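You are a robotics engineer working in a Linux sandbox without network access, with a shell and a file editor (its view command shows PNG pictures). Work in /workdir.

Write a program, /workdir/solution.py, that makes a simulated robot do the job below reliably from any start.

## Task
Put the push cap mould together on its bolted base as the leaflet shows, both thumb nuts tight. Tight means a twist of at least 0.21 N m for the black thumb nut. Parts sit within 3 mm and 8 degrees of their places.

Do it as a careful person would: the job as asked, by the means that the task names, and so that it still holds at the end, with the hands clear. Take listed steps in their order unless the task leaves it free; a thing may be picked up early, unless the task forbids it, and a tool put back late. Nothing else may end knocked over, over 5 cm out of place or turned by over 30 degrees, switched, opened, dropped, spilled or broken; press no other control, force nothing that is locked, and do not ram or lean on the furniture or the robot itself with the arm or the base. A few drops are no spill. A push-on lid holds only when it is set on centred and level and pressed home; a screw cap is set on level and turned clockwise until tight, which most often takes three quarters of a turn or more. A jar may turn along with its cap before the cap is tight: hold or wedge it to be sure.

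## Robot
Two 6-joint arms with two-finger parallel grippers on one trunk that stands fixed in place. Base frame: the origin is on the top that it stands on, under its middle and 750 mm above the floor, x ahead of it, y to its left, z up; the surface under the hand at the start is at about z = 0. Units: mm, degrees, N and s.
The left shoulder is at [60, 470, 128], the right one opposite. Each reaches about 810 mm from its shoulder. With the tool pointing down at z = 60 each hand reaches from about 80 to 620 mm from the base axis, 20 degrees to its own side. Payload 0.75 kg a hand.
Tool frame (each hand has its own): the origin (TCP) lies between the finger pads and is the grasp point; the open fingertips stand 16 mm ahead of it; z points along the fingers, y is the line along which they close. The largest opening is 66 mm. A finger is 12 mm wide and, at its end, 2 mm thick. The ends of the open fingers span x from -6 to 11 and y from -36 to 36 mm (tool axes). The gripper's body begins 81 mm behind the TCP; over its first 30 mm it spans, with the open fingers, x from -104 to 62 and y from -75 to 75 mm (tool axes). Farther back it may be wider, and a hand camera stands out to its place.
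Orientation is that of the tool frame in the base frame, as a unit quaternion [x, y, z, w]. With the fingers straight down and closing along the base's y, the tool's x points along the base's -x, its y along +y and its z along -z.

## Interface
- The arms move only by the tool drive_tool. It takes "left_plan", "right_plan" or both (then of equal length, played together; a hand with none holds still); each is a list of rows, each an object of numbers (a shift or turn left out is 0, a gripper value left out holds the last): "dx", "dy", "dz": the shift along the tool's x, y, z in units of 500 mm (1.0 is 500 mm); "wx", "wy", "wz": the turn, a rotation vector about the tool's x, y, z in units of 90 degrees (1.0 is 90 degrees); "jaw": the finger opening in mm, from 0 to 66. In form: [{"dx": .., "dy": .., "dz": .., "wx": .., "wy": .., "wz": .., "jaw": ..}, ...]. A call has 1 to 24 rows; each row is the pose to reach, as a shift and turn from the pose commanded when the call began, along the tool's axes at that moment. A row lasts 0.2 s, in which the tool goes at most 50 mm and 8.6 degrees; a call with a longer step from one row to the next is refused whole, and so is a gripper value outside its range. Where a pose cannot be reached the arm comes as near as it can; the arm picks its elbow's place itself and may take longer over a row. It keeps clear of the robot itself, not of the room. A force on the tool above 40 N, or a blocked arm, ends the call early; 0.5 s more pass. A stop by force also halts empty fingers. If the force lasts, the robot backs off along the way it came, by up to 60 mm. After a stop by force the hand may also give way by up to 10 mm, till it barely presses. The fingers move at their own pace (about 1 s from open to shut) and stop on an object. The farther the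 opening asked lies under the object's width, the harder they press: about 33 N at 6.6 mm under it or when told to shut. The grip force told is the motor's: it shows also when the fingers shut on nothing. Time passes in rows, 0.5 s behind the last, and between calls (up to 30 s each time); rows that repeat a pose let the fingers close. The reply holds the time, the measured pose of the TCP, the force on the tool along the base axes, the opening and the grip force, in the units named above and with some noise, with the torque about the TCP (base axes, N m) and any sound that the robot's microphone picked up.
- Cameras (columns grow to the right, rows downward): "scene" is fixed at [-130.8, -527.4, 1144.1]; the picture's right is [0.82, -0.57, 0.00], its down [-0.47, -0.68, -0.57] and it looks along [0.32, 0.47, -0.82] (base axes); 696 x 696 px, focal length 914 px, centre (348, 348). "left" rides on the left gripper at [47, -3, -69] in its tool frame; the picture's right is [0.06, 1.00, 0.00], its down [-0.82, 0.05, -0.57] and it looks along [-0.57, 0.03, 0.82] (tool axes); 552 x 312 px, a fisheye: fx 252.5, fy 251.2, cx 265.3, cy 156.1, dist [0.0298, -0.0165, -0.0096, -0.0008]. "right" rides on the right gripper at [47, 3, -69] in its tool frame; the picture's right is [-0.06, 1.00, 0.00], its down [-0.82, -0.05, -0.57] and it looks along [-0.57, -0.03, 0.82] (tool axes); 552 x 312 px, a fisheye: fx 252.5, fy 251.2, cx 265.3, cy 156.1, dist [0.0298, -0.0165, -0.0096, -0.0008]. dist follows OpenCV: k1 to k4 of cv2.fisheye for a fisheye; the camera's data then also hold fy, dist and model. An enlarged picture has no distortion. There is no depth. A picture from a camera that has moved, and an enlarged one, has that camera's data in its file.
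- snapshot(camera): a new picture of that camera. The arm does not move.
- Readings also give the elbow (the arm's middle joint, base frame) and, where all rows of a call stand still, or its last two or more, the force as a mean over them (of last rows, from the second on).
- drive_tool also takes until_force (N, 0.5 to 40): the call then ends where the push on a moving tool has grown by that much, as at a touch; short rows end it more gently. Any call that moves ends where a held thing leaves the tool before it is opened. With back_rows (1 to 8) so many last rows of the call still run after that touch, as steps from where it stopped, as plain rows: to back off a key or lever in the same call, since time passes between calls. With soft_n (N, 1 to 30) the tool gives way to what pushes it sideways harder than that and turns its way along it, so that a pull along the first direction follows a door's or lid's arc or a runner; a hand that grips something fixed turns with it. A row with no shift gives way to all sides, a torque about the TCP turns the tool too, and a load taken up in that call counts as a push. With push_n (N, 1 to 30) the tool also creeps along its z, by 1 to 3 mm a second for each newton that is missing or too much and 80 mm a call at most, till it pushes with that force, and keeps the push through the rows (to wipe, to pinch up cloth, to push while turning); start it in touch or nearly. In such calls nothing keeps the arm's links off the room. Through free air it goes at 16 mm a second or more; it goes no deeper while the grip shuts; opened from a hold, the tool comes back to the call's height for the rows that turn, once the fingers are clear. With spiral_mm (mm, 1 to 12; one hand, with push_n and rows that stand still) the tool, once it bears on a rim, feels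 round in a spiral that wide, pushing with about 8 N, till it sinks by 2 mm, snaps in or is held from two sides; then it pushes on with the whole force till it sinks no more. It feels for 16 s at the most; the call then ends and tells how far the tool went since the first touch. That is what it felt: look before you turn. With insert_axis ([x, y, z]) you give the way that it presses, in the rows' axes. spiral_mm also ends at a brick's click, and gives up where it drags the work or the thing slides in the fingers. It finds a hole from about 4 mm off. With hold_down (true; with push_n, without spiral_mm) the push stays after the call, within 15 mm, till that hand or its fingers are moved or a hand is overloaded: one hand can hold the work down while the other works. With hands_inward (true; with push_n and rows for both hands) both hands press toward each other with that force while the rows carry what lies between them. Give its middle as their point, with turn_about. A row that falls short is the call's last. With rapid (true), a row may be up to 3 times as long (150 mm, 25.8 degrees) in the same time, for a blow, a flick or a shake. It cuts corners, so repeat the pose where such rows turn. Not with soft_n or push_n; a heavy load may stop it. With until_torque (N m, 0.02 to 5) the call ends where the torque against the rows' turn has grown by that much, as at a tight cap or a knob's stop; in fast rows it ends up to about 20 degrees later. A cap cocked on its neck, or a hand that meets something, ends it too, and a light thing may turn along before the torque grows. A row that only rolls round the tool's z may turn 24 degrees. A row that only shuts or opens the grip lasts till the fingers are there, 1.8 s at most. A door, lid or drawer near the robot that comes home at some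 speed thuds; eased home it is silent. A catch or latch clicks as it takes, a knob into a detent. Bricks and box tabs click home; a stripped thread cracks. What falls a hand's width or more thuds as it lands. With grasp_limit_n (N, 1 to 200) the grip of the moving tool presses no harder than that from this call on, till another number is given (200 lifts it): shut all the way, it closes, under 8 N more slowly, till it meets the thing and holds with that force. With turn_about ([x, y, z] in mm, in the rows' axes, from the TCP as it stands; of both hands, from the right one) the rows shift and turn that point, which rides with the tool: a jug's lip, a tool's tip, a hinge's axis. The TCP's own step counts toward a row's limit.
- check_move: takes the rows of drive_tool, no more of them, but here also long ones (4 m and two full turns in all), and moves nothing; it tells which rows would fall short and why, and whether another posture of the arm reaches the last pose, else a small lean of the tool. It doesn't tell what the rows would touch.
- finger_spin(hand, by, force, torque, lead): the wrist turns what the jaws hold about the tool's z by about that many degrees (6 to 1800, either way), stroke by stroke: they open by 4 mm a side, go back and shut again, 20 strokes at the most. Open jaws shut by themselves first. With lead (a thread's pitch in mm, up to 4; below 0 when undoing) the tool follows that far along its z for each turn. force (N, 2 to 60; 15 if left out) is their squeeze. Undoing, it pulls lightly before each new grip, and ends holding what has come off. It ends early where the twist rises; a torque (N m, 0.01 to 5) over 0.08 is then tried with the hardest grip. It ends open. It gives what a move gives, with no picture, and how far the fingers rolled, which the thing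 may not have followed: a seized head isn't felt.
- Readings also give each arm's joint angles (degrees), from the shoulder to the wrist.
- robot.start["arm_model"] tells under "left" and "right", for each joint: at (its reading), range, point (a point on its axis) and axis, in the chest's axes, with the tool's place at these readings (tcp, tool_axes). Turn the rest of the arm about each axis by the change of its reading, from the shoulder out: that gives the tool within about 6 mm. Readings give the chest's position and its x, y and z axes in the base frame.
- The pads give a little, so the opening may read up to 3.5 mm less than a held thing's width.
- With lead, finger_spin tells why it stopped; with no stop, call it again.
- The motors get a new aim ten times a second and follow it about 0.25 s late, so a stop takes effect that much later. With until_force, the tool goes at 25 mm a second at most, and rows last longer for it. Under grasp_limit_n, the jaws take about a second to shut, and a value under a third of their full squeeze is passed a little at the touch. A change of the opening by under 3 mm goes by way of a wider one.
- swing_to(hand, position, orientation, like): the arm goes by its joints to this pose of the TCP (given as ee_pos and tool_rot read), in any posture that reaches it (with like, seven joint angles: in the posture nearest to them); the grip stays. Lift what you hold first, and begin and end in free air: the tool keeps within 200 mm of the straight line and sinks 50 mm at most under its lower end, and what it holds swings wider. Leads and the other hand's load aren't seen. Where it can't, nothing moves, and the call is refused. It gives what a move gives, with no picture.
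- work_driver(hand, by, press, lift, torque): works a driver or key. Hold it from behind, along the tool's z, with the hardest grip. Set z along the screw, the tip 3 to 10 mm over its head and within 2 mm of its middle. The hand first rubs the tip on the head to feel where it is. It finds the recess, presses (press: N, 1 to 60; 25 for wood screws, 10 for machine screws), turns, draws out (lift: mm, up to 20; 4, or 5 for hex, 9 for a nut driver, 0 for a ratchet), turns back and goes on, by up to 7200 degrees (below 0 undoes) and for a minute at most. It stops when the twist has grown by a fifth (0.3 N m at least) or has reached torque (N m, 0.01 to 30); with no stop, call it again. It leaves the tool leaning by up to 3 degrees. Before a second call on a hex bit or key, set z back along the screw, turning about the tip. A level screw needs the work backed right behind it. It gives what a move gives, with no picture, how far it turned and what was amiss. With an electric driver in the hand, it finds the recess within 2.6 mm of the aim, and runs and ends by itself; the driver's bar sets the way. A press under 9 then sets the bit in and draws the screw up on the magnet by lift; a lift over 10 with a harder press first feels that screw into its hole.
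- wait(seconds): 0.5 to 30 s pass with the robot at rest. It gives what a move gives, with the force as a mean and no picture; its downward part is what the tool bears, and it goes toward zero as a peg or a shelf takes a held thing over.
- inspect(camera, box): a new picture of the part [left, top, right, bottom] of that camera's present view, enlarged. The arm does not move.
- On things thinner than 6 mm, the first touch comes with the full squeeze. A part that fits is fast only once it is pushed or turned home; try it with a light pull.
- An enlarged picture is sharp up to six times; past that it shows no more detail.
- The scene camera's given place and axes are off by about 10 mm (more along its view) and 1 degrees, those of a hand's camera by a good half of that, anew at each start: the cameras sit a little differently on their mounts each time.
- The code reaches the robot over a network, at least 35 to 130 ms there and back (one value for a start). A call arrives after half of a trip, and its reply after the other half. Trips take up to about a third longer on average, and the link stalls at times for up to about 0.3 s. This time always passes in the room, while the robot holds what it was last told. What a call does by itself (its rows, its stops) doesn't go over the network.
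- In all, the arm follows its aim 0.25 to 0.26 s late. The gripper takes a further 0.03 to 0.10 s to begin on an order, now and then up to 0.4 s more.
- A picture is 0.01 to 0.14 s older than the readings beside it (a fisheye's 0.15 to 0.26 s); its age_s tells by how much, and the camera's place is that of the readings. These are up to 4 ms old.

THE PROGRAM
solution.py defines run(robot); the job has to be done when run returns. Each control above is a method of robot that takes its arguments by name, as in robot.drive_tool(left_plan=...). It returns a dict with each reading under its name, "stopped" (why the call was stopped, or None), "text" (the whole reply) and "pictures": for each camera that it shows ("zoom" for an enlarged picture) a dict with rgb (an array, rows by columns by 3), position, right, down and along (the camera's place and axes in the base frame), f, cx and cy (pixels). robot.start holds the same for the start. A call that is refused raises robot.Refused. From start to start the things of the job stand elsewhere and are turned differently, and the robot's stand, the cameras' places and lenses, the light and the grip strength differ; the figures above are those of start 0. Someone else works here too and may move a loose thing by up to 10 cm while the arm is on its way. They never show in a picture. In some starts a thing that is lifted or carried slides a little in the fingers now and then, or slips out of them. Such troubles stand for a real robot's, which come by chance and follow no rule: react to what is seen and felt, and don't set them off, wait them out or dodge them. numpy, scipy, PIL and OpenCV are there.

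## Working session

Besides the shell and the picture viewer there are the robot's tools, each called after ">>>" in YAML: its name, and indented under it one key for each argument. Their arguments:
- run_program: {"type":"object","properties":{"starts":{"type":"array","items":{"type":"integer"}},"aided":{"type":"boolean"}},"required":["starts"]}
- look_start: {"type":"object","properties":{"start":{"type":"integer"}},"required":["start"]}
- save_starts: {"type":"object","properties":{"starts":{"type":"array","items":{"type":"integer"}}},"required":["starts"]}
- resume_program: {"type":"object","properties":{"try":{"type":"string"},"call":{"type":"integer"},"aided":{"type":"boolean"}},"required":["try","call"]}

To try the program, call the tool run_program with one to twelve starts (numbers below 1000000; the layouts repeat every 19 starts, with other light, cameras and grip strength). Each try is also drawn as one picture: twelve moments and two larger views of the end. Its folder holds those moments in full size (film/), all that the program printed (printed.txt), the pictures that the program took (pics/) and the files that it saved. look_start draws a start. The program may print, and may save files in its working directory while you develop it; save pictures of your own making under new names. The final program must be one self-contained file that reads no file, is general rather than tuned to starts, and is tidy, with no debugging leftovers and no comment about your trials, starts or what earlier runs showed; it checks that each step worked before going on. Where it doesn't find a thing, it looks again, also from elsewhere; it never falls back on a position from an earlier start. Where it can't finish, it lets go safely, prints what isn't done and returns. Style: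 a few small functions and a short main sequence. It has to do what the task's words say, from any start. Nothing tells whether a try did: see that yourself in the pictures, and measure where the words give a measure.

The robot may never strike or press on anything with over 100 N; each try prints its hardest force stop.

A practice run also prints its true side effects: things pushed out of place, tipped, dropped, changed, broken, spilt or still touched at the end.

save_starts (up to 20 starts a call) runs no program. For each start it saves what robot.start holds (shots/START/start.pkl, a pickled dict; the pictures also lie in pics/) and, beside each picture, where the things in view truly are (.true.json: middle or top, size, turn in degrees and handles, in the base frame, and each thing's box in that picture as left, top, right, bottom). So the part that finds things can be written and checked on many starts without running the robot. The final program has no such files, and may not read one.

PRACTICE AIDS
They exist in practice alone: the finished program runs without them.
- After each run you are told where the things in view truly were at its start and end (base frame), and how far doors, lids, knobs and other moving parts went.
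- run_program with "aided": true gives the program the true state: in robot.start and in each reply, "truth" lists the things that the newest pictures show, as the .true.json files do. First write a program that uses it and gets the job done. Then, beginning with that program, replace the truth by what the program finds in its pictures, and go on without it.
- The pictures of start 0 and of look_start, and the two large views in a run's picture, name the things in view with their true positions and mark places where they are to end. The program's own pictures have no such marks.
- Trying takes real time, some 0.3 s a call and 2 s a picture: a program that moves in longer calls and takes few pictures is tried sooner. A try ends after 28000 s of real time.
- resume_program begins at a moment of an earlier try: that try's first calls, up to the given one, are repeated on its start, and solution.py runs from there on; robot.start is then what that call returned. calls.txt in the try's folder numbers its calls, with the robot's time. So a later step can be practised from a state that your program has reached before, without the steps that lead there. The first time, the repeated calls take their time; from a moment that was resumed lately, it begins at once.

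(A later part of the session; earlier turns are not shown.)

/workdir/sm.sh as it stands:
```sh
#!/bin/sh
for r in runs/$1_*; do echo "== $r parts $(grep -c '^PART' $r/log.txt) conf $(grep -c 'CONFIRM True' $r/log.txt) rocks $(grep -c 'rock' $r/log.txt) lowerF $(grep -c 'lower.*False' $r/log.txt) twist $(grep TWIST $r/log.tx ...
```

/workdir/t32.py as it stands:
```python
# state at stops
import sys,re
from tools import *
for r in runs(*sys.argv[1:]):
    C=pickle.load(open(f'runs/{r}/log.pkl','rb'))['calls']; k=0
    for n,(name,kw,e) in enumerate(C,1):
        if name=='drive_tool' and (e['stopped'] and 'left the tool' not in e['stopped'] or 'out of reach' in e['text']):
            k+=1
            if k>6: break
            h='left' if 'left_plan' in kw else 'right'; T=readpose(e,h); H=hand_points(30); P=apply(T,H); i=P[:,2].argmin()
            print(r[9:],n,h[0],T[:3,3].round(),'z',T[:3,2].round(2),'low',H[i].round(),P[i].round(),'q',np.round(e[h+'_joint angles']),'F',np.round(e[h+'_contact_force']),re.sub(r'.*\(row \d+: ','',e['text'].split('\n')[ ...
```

>>> run_program:
  starts: [39,40,41,43,44,45,46,49,52,55,48,51]

```text
start 39: the program ran to its end; ended at 1187 s after 694 calls; force stops 0; side effects: none; picture: runs/030_start39/film.png
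truly, at the start (base frame, mm): black ejector plate middle [195.0, 80.0, 6.0], turned 60.0 degrees; blue retainer plate middle [218.0, 270.0, 5.0], turned 19.0 degrees; silver core plate middle [453.0, 247.0, 8.0], turned 77.0 degrees; gold cavity plate middle [441.0, 42.0, 10.0], turned 67.0 degrees; ejector pin middle [480.0, -150.0, 39.0], turned -90.0 degrees; red buffer middle [341.0, 369.0, 11.0], turned 155.0 degrees; grey spacer middle [388.0, -86.0, 22.0], turned 25.0 degrees; copper core middle [530.0, -315.0, 11.0], turned -121.0 degrees; brass guide bush middle [67.0, -158.0, 13.0], turned -73.0 degrees; ejector pin middle [480.0, -200.0, 39.0], turned -90.0 degrees; red buffer middle [274.0, 352.0, 11.0], turned -57.0 degrees; grey spacer middle [372.0, -193.0, 22.0], turned 101.0 degrees; copper core middle [196.0, -42.0, 11.0], turned 104.0 degrees; brass guide bush middle [166.0, -155.0, 13.0], turned -47.0 degrees; steel sprue bush middle [581.0, -251.0, 16.0], turned 4.0 degrees; black thumb nut middle [301.0, -236.0, 8.0], turned -133.0 degrees
truly, at the end (base frame, mm): black ejector plate middle [304.0, 50.0, 22.0], turned 90.0 degrees; blue retainer plate middle [304.0, 50.0, 33.0], turned -90.0 degrees; silver core plate middle [305.0, 50.0, 69.0], turned 90.0 degrees; gold cavity plate middle [305.0, 50.0, 87.0], turned 90.0 degrees; red buffer middle [304.0, 78.0, 49.0], turned 95.0 degrees; grey spacer middle [305.0, 114.0, 38.0], turned 58.0 degrees; brass guide bush middle [305.0, -14.0, 92.0], turned -136.0 degrees; red buffer middle [304.0, 23.0, 49.0], turned -118.0 degrees; grey spacer middle [305.0, -14.0, 38.0], turned 131.0 degrees; copper core middle [305.0, 78.0, 80.0], turned 118.0 degrees; brass guide bush middle [305.0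, 114.0, 92.0], turned -35.0 degrees; steel sprue bush middle [306.0, 50.0, 93.0], turned 47.0 degrees; black thumb nut middle [305.0, 114.0, 112.0], turned -140.0 degrees; black thumb nut middle [305.0, -14.0, 112.0], turned 19.0 degrees; black handle collar middle [480.0, 582.0, 63.0], turned 90.0 degrees; red push cap middle [335.0, 560.0, 9.0], turned -90.0 degrees
The mould is put together and both thumb nuts are tight.

start 40: the program ran to its end; ended at 1165 s after 676 calls; force stops 0; side effects: none; picture: runs/030_start40/film.png
truly, at the start (base frame, mm): black ejector plate middle [183.0, 226.0, 6.0], turned -176.0 degrees; blue retainer plate middle [423.0, 188.0, 5.0], turned 44.0 degrees; silver core plate middle [397.0, 437.0, 8.0], turned -166.0 degrees; gold cavity plate middle [480.0, 5.0, 10.0], turned -86.0 degrees; ejector pin middle [480.0, -150.0, 39.0], turned -90.0 degrees; red buffer middle [391.0, 338.0, 11.0], turned 66.0 degrees; grey spacer middle [112.0, -185.0, 22.0], turned 52.0 degrees; copper core middle [428.0, -234.0, 11.0], turned 88.0 degrees; brass guide bush middle [178.0, -33.0, 13.0], turned -137.0 degrees; ejector pin middle [480.0, -200.0, 39.0], turned -90.0 degrees; red buffer middle [300.0, 358.0, 11.0], turned -62.0 degrees; grey spacer middle [226.0, 35.0, 22.0], turned 131.0 degrees; copper core middle [280.0, -132.0, 11.0], turned -136.0 degrees; brass guide bush middle [510.0, -117.0, 13.0], turned 77.0 degrees; steel sprue bush middle [546.0, -252.0, 16.0], turned -16.0 degrees; black thumb nut middle [414.0, 41.0, 8.0], turned -5.0 degrees
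truly, at the end (base frame, mm): black ejector plate middle [304.0, 50.0, 22.0], turned 90.0 degrees; blue retainer plate middle [305.0, 50.0, 33.0], turned -90.0 degrees; silver core plate middle [305.0, 50.0, 69.0], turned 90.0 degrees; gold cavity plate middle [305.0, 50.0, 87.0], turned -90.0 degrees; red buffer middle [305.0, 24.0, 49.0], turned 7.0 degrees; grey spacer middle [305.0, -14.0, 38.0], turned 60.0 degrees; copper core middle [305.0, 23.0, 80.0], turned 133.0 degrees; brass guide bush middle [305.0, 114.0, 92.0], turned -121.0 degrees; ejector pin middle [305.0, 23.0, 57.0], turned -49.0 degrees; red buffer middle [304.0, 77.0, 49.0], turned -91.0 degrees; grey spacer middle [305.0, 114.0, 38.0], turned 131.0 degrees; copper core middle [305.0, 76.0, 80.0], turned -135.0 degrees; brass guide bush middle [305.0, -14.0, 92.0], turned -65.0 degrees; steel sprue bush middle [305.0, 50.0, 93.0], turned 14.0 degrees; black thumb nut middle [305.0, 114.0, 112.0], turned -67.0 degrees; black thumb nut middle [305.0, -14.0, 112.0], turned 71.0 degrees
The mould is put together and both thumb nuts are tight.

start 41: the program ran to its end; ended at 1194 s after 667 calls; force stops 0; side effects: none; picture: runs/030_start41/film.png
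truly, at the start (base frame, mm): black ejector plate middle [194.0, 231.0, 6.0], turned 92.0 degrees; blue retainer plate middle [369.0, 274.0, 5.0], turned -94.0 degrees; silver core plate middle [465.0, 280.0, 8.0], turned -90.0 degrees; gold cavity plate middle [435.0, 134.0, 10.0], turned -14.0 degrees; ejector pin middle [480.0, -150.0, 39.0], turned -90.0 degrees; red buffer middle [340.0, 408.0, 11.0], turned -72.0 degrees; grey spacer middle [178.0, 124.0, 22.0], turned -31.0 degrees; copper core middle [330.0, -246.0, 11.0], turned -127.0 degrees; brass guide bush middle [410.0, -239.0, 13.0], turned 24.0 degrees; ejector pin middle [480.0, -200.0, 39.0], turned -90.0 degrees; red buffer middle [259.0, 222.0, 11.0], turned -97.0 degrees; grey spacer middle [478.0, -326.0, 22.0], turned 110.0 degrees; copper core middle [158.0, -205.0, 11.0], turned 170.0 degrees; brass guide bush middle [320.0, -141.0, 13.0], turned 117.0 degrees; steel sprue bush middle [444.0, -80.0, 16.0], turned 54.0 degrees; black thumb nut middle [213.0, -64.0, 8.0], turned 3.0 degrees
truly, at the end (base frame, mm): black ejector plate middle [305.0, 49.0, 22.0], turned 90.0 degrees; blue retainer plate middle [305.0, 50.0, 33.0], turned -90.0 degrees; silver core plate middle [305.0, 50.0, 69.0], turned -90.0 degrees; gold cavity plate middle [305.0, 50.0, 87.0], turned -90.0 degrees; red buffer middle [305.0, 77.0, 49.0], turned -153.0 degrees; grey spacer middle [305.0, 114.0, 38.0], turned -31.0 degrees; copper core middle [305.0, 24.0, 80.0], turned -96.0 degrees; brass guide bush middle [305.0, -14.0, 92.0], turned 162.0 degrees; red buffer middle [305.0, 23.0, 49.0], turned -126.0 degrees; grey spacer middle [305.0, -14.0, 38.0], turned 156.0 degrees; copper core middle [305.0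, 78.0, 80.0], turned -159.0 degrees; brass guide bush middle [305.0, 114.0, 92.0], turned 143.0 degrees; steel sprue bush middle [306.0, 50.0, 93.0], turned 70.0 degrees; black thumb nut middle [305.0, 114.0, 112.0], turned -15.0 degrees; black thumb nut middle [305.0, -14.0, 112.0], turned -83.0 degrees; black handle collar middle [480.0, 582.0, 63.0], turned 90.0 degrees
The mould is put together and both thumb nuts are tight.

start 43: the program ran to its end; ended at 1209 s after 696 calls; force stops 0; side effects: none; picture: runs/030_start43/film.png
truly, at the start (base frame, mm): black ejector plate middle [114.0, 282.0, 6.0], turned 152.0 degrees; blue retainer plate middle [252.0, 327.0, 5.0], turned -46.0 degrees; silver core plate middle [392.0, 295.0, 8.0], turned 76.0 degrees; gold cavity plate middle [425.0, 91.0, 10.0], turned -105.0 degrees; ejector pin middle [430.0, -150.0, 39.0], turned -90.0 degrees; red buffer middle [154.0, 376.0, 11.0], turned -104.0 degrees; grey spacer middle [189.0, 184.0, 22.0], turned 153.0 degrees; copper core middle [214.0, -116.0, 11.0], turned 104.0 degrees; brass guide bush middle [341.0, -223.0, 13.0], turned -161.0 degrees; ejector pin middle [430.0, -200.0, 39.0], turned -90.0 degrees; red buffer middle [250.0, 459.0, 11.0], turned 161.0 degrees; grey spacer middle [174.0, -5.0, 22.0], turned -33.0 degrees; copper core middle [269.0, -280.0, 11.0], turned -30.0 degrees; brass guide bush middle [434.0, -341.0, 13.0], turned -114.0 degrees; steel sprue bush middle [448.0, -99.0, 16.0], turned 39.0 degrees; black thumb nut middle [340.0, -104.0, 8.0], turned 110.0 degrees
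truly, at the end (base frame, mm): black ejector plate middle [255.0, 50.0, 22.0], turned 90.0 degrees; blue retainer plate middle [255.0, 49.0, 33.0], turned -90.0 degrees; silver core plate middle [255.0, 50.0, 69.0], turned 90.0 degrees; gold cavity plate middle [255.0, 50.0, 87.0], turned -90.0 degrees; red buffer middle [255.0, 22.0, 49.0], turned -149.0 degrees; grey spacer middle [255.0, 114.0, 38.0], turned 152.0 degrees; copper core middle [255.0, 77.0, 80.0], turned 103.0 degrees; brass guide bush middle [255.0, 114.0, 92.0], turned -102.0 degrees; red buffer middle [255.0, 76.0, 49.0], turned 86.0 degrees; grey spacer middle [255.0, -14.0, 38.0], turned -32.0 degrees; copper core middle [255.0, 23.0, 80.0], turned 0.0 degrees; brass guide bush middle [255.0, -14.0, 92.0], turned 15.0 degrees; steel sprue bush middle [255.0, 50.0, 93.0], turned 56.0 degrees; black thumb nut middle [255.0, 114.0, 112.0], turned 107.0 degrees; black thumb nut middle [255.0, -14.0, 112.0], turned -56.0 degrees; black handle collar middle [430.0, 582.0, 63.0], turned 90.0 degrees
The mould is put together and both thumb nuts are tight.

start 44: the program ran to its end; ended at 1230 s after 670 calls; force stops 0; side effects: none; picture: runs/030_start44/film.png
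truly, at the start (base frame, mm): black ejector plate middle [221.0, 241.0, 6.0], turned 4.0 degrees; blue retainer plate middle [259.0, 365.0, 5.0], turned 41.0 degrees; silver core plate middle [427.0, 146.0, 8.0], turned -77.0 degrees; gold cavity plate middle [446.0, -72.0, 10.0], turned -11.0 degrees; ejector pin middle [480.0, -150.0, 39.0], turned -90.0 degrees; red buffer middle [528.0, 297.0, 11.0], turned -154.0 degrees; grey spacer middle [155.0, 13.0, 22.0], turned 20.0 degrees; copper core middle [205.0, -66.0, 11.0], turned -68.0 degrees; brass guide bush middle [211.0, -237.0, 13.0], turned -66.0 degrees; ejector pin middle [480.0, -200.0, 39.0], turned -90.0 degrees; red buffer middle [327.0, 230.0, 11.0], turned -3.0 degrees; grey spacer middle [220.0, 98.0, 22.0], turned 158.0 degrees; copper core middle [502.0, -343.0, 11.0], turned -145.0 degrees; brass guide bush middle [328.0, -294.0, 13.0], turned -162.0 degrees; steel sprue bush middle [263.0, -108.0, 16.0], turned 40.0 degrees; black thumb nut middle [411.0, -205.0, 8.0], turned 96.0 degrees
truly, at the end (base frame, mm): black ejector plate middle [305.0, 50.0, 22.0], turned -90.0 degrees; blue retainer plate middle [305.0, 50.0, 33.0], turned -90.0 degrees; silver core plate middle [305.0, 50.0, 69.0], turned -90.0 degrees; gold cavity plate middle [305.0, 50.0, 87.0], turned 90.0 degrees; grey spacer middle [305.0, -14.0, 38.0], turned 19.0 degrees; copper core middle [304.0, 77.0, 80.0], turned -45.0 degrees; brass guide bush middle [305.0, 114.0, 92.0], turned -26.0 degrees; red buffer middle [305.0, 23.0, 49.0], turned -33.0 degrees; grey spacer middle [305.0, 114.0, 38.0], turned 143.0 degrees; brass guide bush middle [305.0, -14.0, 92.0], turned 7.0 degrees; steel sprue bush middle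 [305.0, 50.0, 93.0], turned 164.0 degrees; black thumb nut middle [305.0, -14.0, 112.0], turned 110.0 degrees; black thumb nut middle [305.0, 114.0, 112.0], turned -58.0 degrees; black handle collar middle [480.0, 582.0, 63.0], turned 90.0 degrees; red push cap middle [335.0, 560.0, 9.0], turned -90.0 degrees; gold trim ring middle [290.0, 655.0, 5.0], turned -90.0 degrees
The mould is put together and both thumb nuts are tight.

start 45: the program ran to its end; ended at 1288 s after 744 calls; force stops 0; side effects: none; picture: runs/030_start45/film.png
truly, at the start (base frame, mm): black ejector plate middle [151.0, 218.0, 6.0], turned 154.0 degrees; blue retainer plate middle [219.0, 382.0, 5.0], turned -148.0 degrees; silver core plate middle [439.0, 265.0, 8.0], turned 90.0 degrees; gold cavity plate middle [464.0, 11.0, 10.0], turned -82.0 degrees; ejector pin middle [480.0, -150.0, 39.0], turned -90.0 degrees; red buffer middle [470.0, 380.0, 11.0], turned 30.0 degrees; grey spacer middle [192.0, 41.0, 22.0], turned -179.0 degrees; copper core middle [222.0, -21.0, 11.0], turned 93.0 degrees; brass guide bush middle [207.0, -101.0, 13.0], turned -93.0 degrees; ejector pin middle [480.0, -200.0, 39.0], turned -90.0 degrees; red buffer middle [545.0, 313.0, 11.0], turned 21.0 degrees; grey spacer middle [458.0, -357.0, 22.0], turned 25.0 degrees; copper core middle [325.0, -168.0, 11.0], turned 91.0 degrees; brass guide bush middle [341.0, -271.0, 13.0], turned -56.0 degrees; steel sprue bush middle [394.0, -201.0, 16.0], turned 39.0 degrees; black thumb nut middle [368.0, 96.0, 8.0], turned -88.0 degrees
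truly, at the end (base frame, mm): black ejector plate middle [305.0, 50.0, 22.0], turned 90.0 degrees; blue retainer plate middle [305.0, 50.0, 33.0], turned 90.0 degrees; silver core plate middle [305.0, 50.0, 69.0], turned 90.0 degrees; gold cavity plate middle [305.0, 50.0, 87.0], turned -90.0 degrees; red buffer middle [305.0, 77.0, 49.0], turned -29.0 degrees; grey spacer middle [305.0, 114.0, 38.0], turned -156.0 degrees; copper core middle [306.0, 77.0, 80.0], turned 47.0 degrees; brass guide bush middle [305.0, 114.0, 92.0], turned -87.0 degrees; red buffer middle [305.0, 24.0, 49.0], turned 21.0 degrees; grey spacer middle [305.0, -14.0, 38.0], turned 88.0 degrees; copper core middle [306.0, 23.0, 80.0], turned 121.0 degrees; brass guide bush middle [305.0, -14.0, 92.0], turned -27.0 degrees; steel sprue bush middle [306.0, 50.0, 93.0], turned 52.0 degrees; black thumb nut middle [305.0, 114.0, 112.0], turned 163.0 degrees; black thumb nut middle [305.0, -14.0, 112.0], turned 140.0 degrees; black handle collar middle [480.0, 582.0, 63.0], turned 90.0 degrees
The mould is put together and both thumb nuts are tight.

start 46: the program ran to its end; ended at 1063 s after 615 calls; force stops 0; side effects: none; picture: runs/030_start46/film.png
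truly, at the start (base frame, mm): black ejector plate middle [266.0, 279.0, 6.0], turned -41.0 degrees; blue retainer plate middle [343.0, 383.0, 5.0], turned -1.0 degrees; silver core plate middle [489.0, 311.0, 8.0], turned 88.0 degrees; gold cavity plate middle [458.0, 58.0, 10.0], turned -92.0 degrees; ejector pin middle [480.0, -150.0, 39.0], turned -90.0 degrees; red buffer middle [281.0, 192.0, 11.0], turned -43.0 degrees; grey spacer middle [416.0, -279.0, 22.0], turned 94.0 degrees; copper core middle [206.0, 17.0, 11.0], turned 102.0 degrees; brass guide bush middle [541.0, -208.0, 13.0], turned 147.0 degrees; ejector pin middle [480.0, -200.0, 39.0], turned -90.0 degrees; red buffer middle [425.0, 340.0, 11.0], turned 143.0 degrees; grey spacer middle [205.0, 80.0, 22.0], turned -39.0 degrees; copper core middle [249.0, -87.0, 11.0], turned -141.0 degrees; brass guide bush middle [343.0, -101.0, 13.0], turned -156.0 degrees; steel sprue bush middle [178.0, -251.0, 16.0], turned 140.0 degrees; black thumb nut middle [310.0, -317.0, 8.0], turned -136.0 degrees
truly, at the end (base frame, mm): black ejector plate middle [305.0, 50.0, 22.0], turned -90.0 degrees; blue retainer plate middle [305.0, 50.0, 33.0], turned -90.0 degrees; silver core plate middle [305.0, 50.0, 69.0], turned 90.0 degrees; gold cavity plate middle [305.0, 50.0, 87.0], turned -90.0 degrees; red buffer middle [305.0, 23.0, 49.0], turned -73.0 degrees; grey spacer middle [305.0, -14.0, 38.0], turned 139.0 degrees; copper core middle [305.0, 77.0, 80.0], turned 116.0 degrees; brass guide bush middle [305.0, -14.0, 92.0], turned -142.0 degrees; grey spacer middle [305.0, 114.0, 38.0], turned -39.0 degrees; copper core middle [305.0, 23.0, 80.0], turned -126.0 degrees; brass guide bush middle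 [305.0, 114.0, 92.0], turned -128.0 degrees; steel sprue bush middle [304.0, 50.0, 93.0], turned 137.0 degrees; black thumb nut middle [305.0, -14.0, 112.0], turned -157.0 degrees; black thumb nut middle [305.0, 114.0, 112.0], turned -56.0 degrees; red push cap middle [335.0, 560.0, 9.0], turned -90.0 degrees; black handle collar middle [480.0, 582.0, 63.0], turned 90.0 degrees
The mould is put together and both thumb nuts are tight.

start 49: the program ran to its end; ended at 1247 s after 707 calls; force stops 1, the hardest at 40 N; side effects: none; picture: runs/030_start49/film.png
truly, at the start (base frame, mm): black ejector plate middle [205.0, 507.0, 6.0], turned 159.0 degrees; blue retainer plate middle [340.0, 312.0, 5.0], turned 91.0 degrees; silver core plate middle [399.0, 478.0, 8.0], turned -90.0 degrees; gold cavity plate middle [465.0, 116.0, 10.0], turned -82.0 degrees; ejector pin middle [480.0, -100.0, 39.0], turned -90.0 degrees; red buffer middle [99.0, 301.0, 11.0], turned -174.0 degrees; grey spacer middle [348.0, -45.0, 22.0], turned 122.0 degrees; copper core middle [292.0, -269.0, 11.0], turned -95.0 degrees; brass guide bush middle [395.0, 46.0, 13.0], turned -66.0 degrees; ejector pin middle [480.0, -150.0, 39.0], turned -90.0 degrees; red buffer middle [233.0, 349.0, 11.0], turned -157.0 degrees; grey spacer middle [630.0, -184.0, 22.0], turned -125.0 degrees; copper core middle [210.0, -72.0, 11.0], turned 148.0 degrees; brass guide bush middle [190.0, 70.0, 13.0], turned 35.0 degrees; steel sprue bush middle [154.0, -178.0, 16.0], turned -23.0 degrees; black thumb nut middle [358.0, -185.0, 8.0], turned -178.0 degrees
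truly, at the end (base frame, mm): black ejector plate middle [305.0, 100.0, 22.0], turned 90.0 degrees; blue retainer plate middle [305.0, 100.0, 33.0], turned 90.0 degrees; silver core plate middle [305.0, 100.0, 69.0], turned 90.0 degrees; gold cavity plate middle [305.0, 100.0, 87.0], turned -90.0 degrees; red buffer middle [305.0, 74.0, 49.0], turned 171.0 degrees; grey spacer middle [305.0, 164.0, 38.0], turned 156.0 degrees; copper core middle [306.0, 73.0, 80.0], turned -64.0 degrees; brass guide bush middle [305.0, 36.0, 92.0], turned -135.0 degrees; red buffer middle [305.0, 126.0, 49.0], turned 158.0 degrees; grey spacer middle [305.0, 36.0, 38.0], turned -94.0 degrees; copper core middle [306.0, 127.0, 80.0], turned 150.0 degrees; brass guide bush middle [305.0, 164.0, 92.0], turned 64.0 degrees; steel sprue bush middle [305.0, 100.0, 93.0], turned -8.0 degrees; black thumb nut middle [305.0, 36.0, 112.0], turned 146.0 degrees; black thumb nut middle [305.0, 164.0, 112.0], turned 118.0 degrees; black handle collar middle [480.0, 632.0, 63.0], turned 90.0 degrees
The mould is put together and both thumb nuts are tight.

start 52: the program ran to its end; ended at 1091 s after 635 calls; force stops 0; side effects: none; picture: runs/030_start52/film.png
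truly, at the start (base frame, mm): black ejector plate middle [72.0, 136.0, 6.0], turned -70.0 degrees; blue retainer plate middle [321.0, 443.0, 5.0], turned -145.0 degrees; silver core plate middle [477.0, 274.0, 8.0], turned -93.0 degrees; gold cavity plate middle [451.0, 90.0, 10.0], turned -58.0 degrees; ejector pin middle [480.0, -150.0, 39.0], turned -90.0 degrees; red buffer middle [269.0, 251.0, 11.0], turned 125.0 degrees; grey spacer middle [347.0, -88.0, 22.0], turned -74.0 degrees; copper core middle [452.0, -313.0, 11.0], turned -175.0 degrees; brass guide bush middle [401.0, -359.0, 13.0], turned -170.0 degrees; ejector pin middle [480.0, -200.0, 39.0], turned -90.0 degrees; red buffer middle [138.0, 341.0, 11.0], turned -159.0 degrees; grey spacer middle [296.0, -295.0, 22.0], turned -134.0 degrees; copper core middle [336.0, -218.0, 11.0], turned 168.0 degrees; brass guide bush middle [399.0, -45.0, 13.0], turned 97.0 degrees; steel sprue bush middle [360.0, -148.0, 16.0], turned 76.0 degrees; black thumb nut middle [271.0, -103.0, 8.0], turned -85.0 degrees
truly, at the end (base frame, mm): black ejector plate middle [305.0, 50.0, 22.0], turned -90.0 degrees; blue retainer plate middle [305.0, 50.0, 33.0], turned 90.0 degrees; silver core plate middle [305.0, 50.0, 69.0], turned -90.0 degrees; gold cavity plate middle [305.0, 50.0, 87.0], turned -90.0 degrees; red buffer middle [305.0, 24.0, 49.0], turned 79.0 degrees; grey spacer middle [305.0, 114.0, 38.0], turned -43.0 degrees; copper core middle [305.0, 23.0, 80.0], turned -130.0 degrees; brass guide bush middle [305.0, -14.0, 92.0], turned -148.0 degrees; red buffer middle [305.0, 77.0, 49.0], turned -174.0 degrees; grey spacer middle [305.0, -14.0, 38.0], turned -104.0 degrees; copper core middle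 [305.0, 77.0, 80.0], turned -177.0 degrees; brass guide bush middle [305.0, 114.0, 92.0], turned 141.0 degrees; steel sprue bush middle [305.0, 50.0, 93.0], turned 91.0 degrees; black thumb nut middle [305.0, -14.0, 112.0], turned -140.0 degrees; black thumb nut middle [305.0, 114.0, 112.0], turned 25.0 degrees; black handle collar middle [480.0, 582.0, 63.0], turned 90.0 degrees
The mould is put together and both thumb nuts are tight.

start 55: the program ran to its end; ended at 1337 s after 772 calls; force stops 0; side effects: none; picture: runs/030_start55/film.png
truly, at the start (base frame, mm): black ejector plate middle [157.0, 133.0, 6.0], turned -11.0 degrees; blue retainer plate middle [313.0, 222.0, 5.0], turned -9.0 degrees; silver core plate middle [438.0, 376.0, 8.0], turned 40.0 degrees; gold cavity plate middle [410.0, 51.0, 10.0], turned 99.0 degrees; ejector pin middle [480.0, -150.0, 39.0], turned -90.0 degrees; red buffer middle [288.0, 302.0, 11.0], turned -10.0 degrees; grey spacer middle [437.0, -64.0, 22.0], turned 0.0 degrees; copper core middle [247.0, -253.0, 11.0], turned -169.0 degrees; brass guide bush middle [589.0, -205.0, 13.0], turned -27.0 degrees; ejector pin middle [480.0, -200.0, 39.0], turned -90.0 degrees; red buffer middle [310.0, 345.0, 11.0], turned 26.0 degrees; grey spacer middle [121.0, 8.0, 22.0], turned 43.0 degrees; copper core middle [189.0, -50.0, 11.0], turned -150.0 degrees; brass guide bush middle [338.0, -197.0, 13.0], turned 113.0 degrees; steel sprue bush middle [120.0, -155.0, 16.0], turned -129.0 degrees; black thumb nut middle [346.0, -118.0, 8.0], turned 152.0 degrees
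truly, at the end (base frame, mm): black ejector plate middle [305.0, 50.0, 22.0], turned -90.0 degrees; blue retainer plate middle [305.0, 50.0, 33.0], turned -90.0 degrees; silver core plate middle [305.0, 50.0, 69.0], turned -90.0 degrees; gold cavity plate middle [305.0, 50.0, 87.0], turned 90.0 degrees; red buffer middle [304.0, 23.0, 49.0], turned -26.0 degrees; grey spacer middle [305.0, -14.0, 38.0], turned 13.0 degrees; copper core middle [305.0, 23.0, 80.0], turned -15.0 degrees; brass guide bush middle [305.0, -14.0, 92.0], turned -120.0 degrees; ejector pin middle [305.0, 23.0, 57.0], turned -46.0 degrees; red buffer middle [305.0, 77.0, 49.0], turned -19.0 degrees; grey spacer middle [305.0, 114.0, 38.0], turned 42.0 degrees; copper core middle [306.0, 77.0, 80.0], turned -135.0 degrees; brass guide bush middle [305.0, 114.0, 92.0], turned 162.0 degrees; steel sprue bush middle [305.0, 49.0, 93.0], turned -143.0 degrees; black thumb nut middle [305.0, 114.0, 112.0], turned 176.0 degrees; black thumb nut middle [305.0, -14.0, 112.0], turned -23.0 degrees
The mould is put together and both thumb nuts are tight.

start 48: the program ran to its end; ended at 1233 s after 734 calls; force stops 0; side effects: none; picture: runs/030_start48/film.png
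truly, at the start (base frame, mm): black ejector plate middle [524.0, 401.0, 6.0], turned 144.0 degrees; blue retainer plate middle [373.0, 272.0, 5.0], turned -94.0 degrees; silver core plate middle [172.0, 219.0, 8.0], turned 76.0 degrees; gold cavity plate middle [416.0, 111.0, 10.0], turned -110.0 degrees; ejector pin middle [480.0, -150.0, 39.0], turned -90.0 degrees; red buffer middle [153.0, 358.0, 11.0], turned -75.0 degrees; grey spacer middle [218.0, -277.0, 22.0], turned -107.0 degrees; copper core middle [168.0, -24.0, 11.0], turned 153.0 degrees; brass guide bush middle [406.0, -327.0, 13.0], turned 128.0 degrees; ejector pin middle [480.0, -200.0, 39.0], turned -90.0 degrees; red buffer middle [301.0, 446.0, 11.0], turned 140.0 degrees; grey spacer middle [574.0, -264.0, 22.0], turned -126.0 degrees; copper core middle [401.0, -259.0, 11.0], turned -67.0 degrees; brass guide bush middle [369.0, -87.0, 13.0], turned -41.0 degrees; steel sprue bush middle [154.0, -168.0, 16.0], turned -8.0 degrees; black thumb nut middle [176.0, 38.0, 8.0], turned 173.0 degrees
truly, at the end (base frame, mm): black ejector plate middle [305.0, 50.0, 22.0], turned 90.0 degrees; blue retainer plate middle [305.0, 50.0, 33.0], turned -90.0 degrees; silver core plate middle [305.0, 50.0, 69.0], turned 90.0 degrees; gold cavity plate middle [305.0, 50.0, 87.0], turned -90.0 degrees; red buffer middle [305.0, 23.0, 49.0], turned 46.0 degrees; grey spacer middle [305.0, -14.0, 38.0], turned -95.0 degrees; copper core middle [305.0, 77.0, 80.0], turned 168.0 degrees; brass guide bush middle [305.0, -14.0, 92.0], turned 168.0 degrees; ejector pin middle [305.0, 23.0, 57.0], turned -46.0 degrees; red buffer middle [305.0, 78.0, 49.0], turned 79.0 degrees; grey spacer middle [305.0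, 114.0, 38.0], turned -62.0 degrees; copper core middle [306.0, 23.0, 80.0], turned -22.0 degrees; brass guide bush middle [305.0, 114.0, 92.0], turned 3.0 degrees; steel sprue bush middle [305.0, 50.0, 93.0], turned -23.0 degrees; black thumb nut middle [305.0, 114.0, 112.0], turned 139.0 degrees; black thumb nut middle [305.0, -14.0, 112.0], turned -22.0 degrees
The mould is put together and both thumb nuts are tight.

start 51: the program ran to its end; ended at 1197 s after 690 calls; force stops 0; side effects: none; picture: runs/030_start51/film.png
truly, at the start (base frame, mm): black ejector plate middle [231.0, 354.0, 6.0], turned 23.0 degrees; blue retainer plate middle [488.0, 265.0, 5.0], turned -97.0 degrees; silver core plate middle [462.0, 451.0, 8.0], turned -11.0 degrees; gold cavity plate middle [488.0, 87.0, 10.0], turned -90.0 degrees; ejector pin middle [480.0, -100.0, 39.0], turned -90.0 degrees; red buffer middle [240.0, 568.0, 11.0], turned -140.0 degrees; grey spacer middle [329.0, 274.0, 22.0], turned 80.0 degrees; copper core middle [338.0, -113.0, 11.0], turned -165.0 degrees; brass guide bush middle [347.0, -262.0, 13.0], turned -131.0 degrees; ejector pin middle [480.0, -150.0, 39.0], turned -90.0 degrees; red buffer middle [200.0, 160.0, 11.0], turned 110.0 degrees; grey spacer middle [428.0, 135.0, 22.0], turned 76.0 degrees; copper core middle [217.0, 17.0, 11.0], turned -4.0 degrees; brass guide bush middle [197.0, 88.0, 13.0], turned -11.0 degrees; steel sprue bush middle [355.0, -166.0, 16.0], turned 41.0 degrees; black thumb nut middle [318.0, -56.0, 8.0], turned -180.0 degrees
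truly, at the end (base frame, mm): black ejector plate middle [305.0, 100.0, 22.0], turned -90.0 degrees; blue retainer plate middle [305.0, 100.0, 33.0], turned -90.0 degrees; silver core plate middle [305.0, 100.0, 69.0], turned -90.0 degrees; gold cavity plate middle [305.0, 100.0, 87.0], turned -90.0 degrees; red buffer middle [304.0, 127.0, 49.0], turned 119.0 degrees; grey spacer middle [305.0, 164.0, 38.0], turned 32.0 degrees; copper core middle [305.0, 72.0, 80.0], turned -134.0 degrees; brass guide bush middle [305.0, 36.0, 92.0], turned -166.0 degrees; red buffer middle [304.0, 73.0, 49.0], turned 95.0 degrees; grey spacer middle [305.0, 36.0, 38.0], turned 62.0 degrees; copper core middle [305.0, 126.0, 80.0], turned -34.0 degrees; brass guide bush middle [305.0, 164.0, 92.0], turned 3.0 degrees; steel sprue bush middle [305.0, 99.0, 93.0], turned 86.0 degrees; black thumb nut middle [305.0, 164.0, 112.0], turned -152.0 degrees; black thumb nut middle [305.0, 36.0, 112.0], turned 141.0 degrees; red push cap middle [335.0, 610.0, 9.0], turned -90.0 degrees
The mould is put together and both thumb nuts are tight.
```

```bash
cd /workdir && ./sm.sh 030 2>&1 | head -120; python3 t32.py 030 | head -20
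```

```text
== runs/030_start39 parts 17 conf 19 rocks 1 lowerF 0 twist 0.37 0.37  END real 1486 cpu 76
SETBACK #155 part 4 the fingers missed the blue retainer plate
SETBACK #160 part 4 the blue retainer plate is not where it was
== runs/030_start40 parts 17 conf 19 rocks 7 lowerF 1 twist 0.38 0.38  END real 1483 cpu 78
SETBACK #227 part 7 the grey spacer is not where it was
== runs/030_start41 parts 17 conf 19 rocks 1 lowerF 0 twist 0.36 0.37  END real 1482 cpu 82
SETBACK #366 part 11 stopped in row 8 (left hand): the held thing left the tool
== runs/030_start43 parts 17 conf 19 rocks 0 lowerF 0 twist 0.30 0.36 0.31 0.30  END real 1469 cpu 92
SETBACK #407 part 13 the brass guide bush is not where it was
== runs/030_start44 parts 17 conf 19 rocks 1 lowerF 0 twist 0.39 0.40  END real 1359 cpu 100
SETBACK #483 part 15 stopped in row 9 (right hand): the held thing left the tool
SETBACK #497 part 15 the steel sprue bush lies another way
== runs/030_start45 parts 17 conf 19 rocks 3 lowerF 0 twist 0.41 0.38  END real 1514 cpu 101
SETBACK #266 part 8 the grey spacer is not where it was
SETBACK #514 part 16 the black thumb nut is not where it was
== runs/030_start46 parts 17 conf 19 rocks 2 lowerF 0 twist 0.40 0.44  END real 1200 cpu 77
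== runs/030_start48 parts 17 conf 19 rocks 1 lowerF 0 twist 0.42 0.37  END real 1432 cpu 84
SETBACK #69 part 1 the left camera does not show the base
SETBACK #88 part 1 the left arm fell short
== runs/030_start49 parts 17 conf 19 rocks 4 lowerF 2 twist 0.39 0.39  END real 1475 cpu 96
SETBACK #78 part 1 the black ejector plate does not lie in the fingers as it should
SETBACK #145 part 2 the ejector pin does not lie in the fingers as it should
SETBACK #211 part 4 stopped in row 4 (left hand): the force on the tool passed its limit at 40 N (the readings are from after the 
== runs/030_start51 parts 17 conf 19 rocks 3 lowerF 1 twist 0.36 0.42  END real 1592 cpu 97
SETBACK #117 part 2 the ejector pin does not lie in the fingers as it should
SETBACK #230 part 6 the red buffer is not where it was
SETBACK #435 part 13 stopped in row 6 (right hand): the held thing left the tool
== runs/030_start52 parts 17 conf 19 rocks 0 lowerF 0 twist 0.37 0.39  END real 1333 cpu 85
== runs/030_start55 parts 17 conf 19 rocks 2 lowerF 1 twist 0.27 0.37 0.39  END real 1625 cpu 105
SETBACK #233 part 7 stopped in row 8 (right hand): the held thing left the tool
SETBACK #342 part 10 stopped in row 10 (right hand): the held thing left the tool
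SETBACK #669 part 17 stopped in row 9 (right hand): the held thing left the tool
39 585 r [300. -11. 125.] z [-0.06  0.06 -1.  ] low [-2. 16. 16.] [313.  -1. 109.] q [ 60.  33.   0.  61.   5.  85. 112.] F [ -7. -11.   0.] 
39 668 l [307. 119. 115.] z [-0.06  0.02 -1.  ] low [ 8. 16. 16.] [316. 104.  98.] q [  54.   18.    0.   87.    2.   78. -120.] F [-4.  6.  0.] 
40 596 r [302.  -9. 124.] z [ 0.02 -0.   -1.  ] low [  8. -16.  16.] [284. -10. 108.] q [ 63.  35.   0.  58.  -1.  86. 121.] F [-0.  2.  1.] 
40 657 l [304. 110. 116.] z [ 0.03  0.02 -1.  ] low [-2. 16. 16.] [306.  94. 100.] q [  57.   17.    0.   88.   -2.   74. -114.] F [ 1.  0. -1.] 
41 577 r [310. -20. 121.] z [-0.01 -0.04 -1.  ] low [ 8. 16. 16.] [309.  -2. 105.] q [61. 36.  0. 57. -0. 89. 86.] F [1. 2. 0.] 
41 646 l [303. 114. 129.] z [-0.04 -0.03 -1.  ] low [  8. -16.  16.] [306. 131. 112.] q [  54.   16.    0.   88.    3.   76. -111.] F [-4.  5.  0.] 
43 565 r [250.  -8. 124.] z [-0.02  0.04 -1.  ] low [-2. 16. 16.] [266.  -4. 108.] q [ 67.  29.   0.  69.   2.  81. 139.] F [2. 5. 3.] 
43 651 l [255. 113. 125.] z [-0.02 -0.03 -1.  ] low [  8. -16.  16.] [262. 130. 108.] q [  60.   11.    0.   96.    2.   72. -116.] F [ 3. -1.  0.] 
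44 594 r [301.  -1. 122.] z [ 0.07  0.03 -1.  ] low [  8. -16.  16.] [287. -10. 105.] q [64. 34.  0. 60. -3. 82. 98.] F [1. 4. 2.] 
44 653 l [305. 113. 115.] z [ 0.01  0.03 -1.  ] low [-2. 16. 16.] [307.  97.  99.] q [  56.   18.    0.   88.   -1.   76. -109.] F [-2.  5.  0.] 
45 640 r [306. -14. 123.] z [ 0.02 -0.02 -1.  ] low [ -2. -16.  16.] [309.   2. 107.] q [  62.   35.    0.   58.   -2.   87. -103.] F [-5. -9. -0.] 
45 719 l [307. 118. 122.] z [-0.04  0.   -1.  ] low [ 8. 16. 16.] [319. 105. 106.] q [  54.   17.    0.   88.    2.   77. -108.] F [-3.  4.  0.] 
46 526 r [303. -13. 126.] z [ 0.    0.02 -1.  ] low [ -2. -16.  16.] [288. -20. 110.] q [ 62.  34.   0.  60.   0.  85. 131.] F [ -6. -10.  -0.] 
46 599 l [309. 116. 113.] z [ 0.02  0.08 -1.  ] low [-2. 16. 16.] [306. 101.  96.] q [  56.   19.    0.   86.   -3.   78. -128.] F [-0.  2.  0.] 
48 88 l [-19.  62. 223.] z [ 0.   -0.01 -1.  ] low [  8. -16.  16.] [-33.  74. 207.] q [101.  10.   0.  77.  -0.  92.  -0.] F [ -0. -14.   4.] chest axes: [[1.0, 0.0, 0.0], [0.0, 1.0, 0.0], [0.0, 0.0, 1.
48 642 r [308. -20. 115.] z [-0.05 -0.03 -1.  ] low [ 8. 16. 16.] [317.  -5.  98.] q [ 60.  36.   0.  58.   2.  89. 121.] F [-0.  1.  0.] 
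48 711 l [300. 115. 122.] z [-0.08 -0.04 -1.  ] low [ 8. 16. 16.] [314. 104. 106.] q [  54.   16.    0.   89.    5.   76. -100.] F [-4.  7.  0.] 
49 211 l [341. 302.  26.] z [ 0.05  0.09 -0.99] low [ -2. -16.  16.] [325. 303.   9.] q [ 34.   8.   0. 122.  -8.  51. -53.] F [-3.  0.  5.] 
49 632 l [302.  29. 114.] z [ 0.03  0.01 -1.  ] low [-2. 16. 16.] [301.  13.  98.] q [  62.   31.    0.   67.   -2.   82. -118.] F [ 4. -6.  4.] 
49 688 l [302. 158. 119.] z [ 0.03  0.   -1.  ] low [-2. 16. 16.] [299. 142. 103.] q [  53.    9.    0.   99.   -2.   71. -134.] F [1. 0. 2.] 
```

```bash
cd /workdir && cat build.sh && cat sm.sh && cat x1.py x4.py && wc -l src/*.py
```

```text
#!/bin/sh
# build.sh [experiment.py]: with an argument, a development build; without, the final program
cd /workdir
if [ -n "$1" ]; then cat src/*.py devwrap.py "$1" > solution.py; else cat src/*.py > solution.py; fi
python3 -c "import solution; print('ok', len(open('solution.py').readlines()))"
#!/bin/sh
for r in runs/$1_*; do echo "== $r parts $(grep -c '^PART' $r/log.txt) conf $(grep -c 'CONFIRM True' $r/log.txt) rocks $(grep -c 'rock' $r/log.txt) lowerF $(grep -c 'lower.*False' $r/log.txt) twist $(grep TWIST $r/log.txt | awk '{printf $2" "}') $(grep END $r/log.txt)"; grep -E "SETBACK|Error" $r/log.txt | sed 's/; the comm.*//' | cut -c1-130 | head -${2:-3}; done
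run=guarded(run)
class Up(Exception): pass
@guarded
def run(robot):
    global rest_for
    f=Fitter(robot); f.persist(f.survey); plan=f.plan; rf=rest_for
    def check(thing,seat):
        take,_=plan(thing,seat); arm=take.arm
        f.travel(arm, arm.drawn_in(thing.T @ take.grip @ pose((0, 0, -60))),55.); f.inspect_thing(arm,thing); raise Up
    f.plan=check; out=[]
    for kind in [k for k in STEPS if k.round][::-1]:
        seat=f.bench.base@upright(kind.seats[0],0,kind.level); f.mishaps=[]
        try:
            log('PART',kind.name); thing=f.bench.stock(kind)[0]
            for lean,rest in [(45,1),(135,-1)][:1+(180 in kind.tilts)]:
                cr=f.bench.skyline(thing); rest_for=lambda k,g:k.rests[rest]
                take=cheapest(f.stance(a,kind,thing.T,grasp(kind,s*lean),35,cr) for a in f.arms for s in(1,-1))
                try: f.pick(thing,take); f.set_down(take.arm,Stance(0,take.arm,grasp(kind,135)))
                finally: rest_for=rf
                thing=f.bench.things[-1]
            f.bench.things.remove(thing); log('FAIL-not toppled')
            f.recover(); others=[t for t in f.bench.stock(kind)]
            stock=f.bench.stock; f.bench.wanted[kind]-=len(others); f.bench.stock=lambda k:[t for t in stock(k) if t not in others]
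            try: f.persist(f.deliver,kind,seat)
            finally: del f.bench.stock; f.bench.wanted[kind]=len(f.bench.stock(kind))
        except Up: out.append('ok')
        except (Defeat,Setback,ValueError) as e:
            out.append('FAIL'); log('FAIL',e); f.bench.wanted[kind]=len(f.bench.stock(kind)); f.persist(lambda:f.recover() or True)
    print(*out); f.persist(f.withdraw)
  159 src/a_geom.py
  108 src/b_parts.py
  195 src/c_view.py
  216 src/d_arm.py
  123 src/e_bench.py
  129 src/f_scout.py
  116 src/g_plan.py
  306 src/h_fit.py
 1352 total
```

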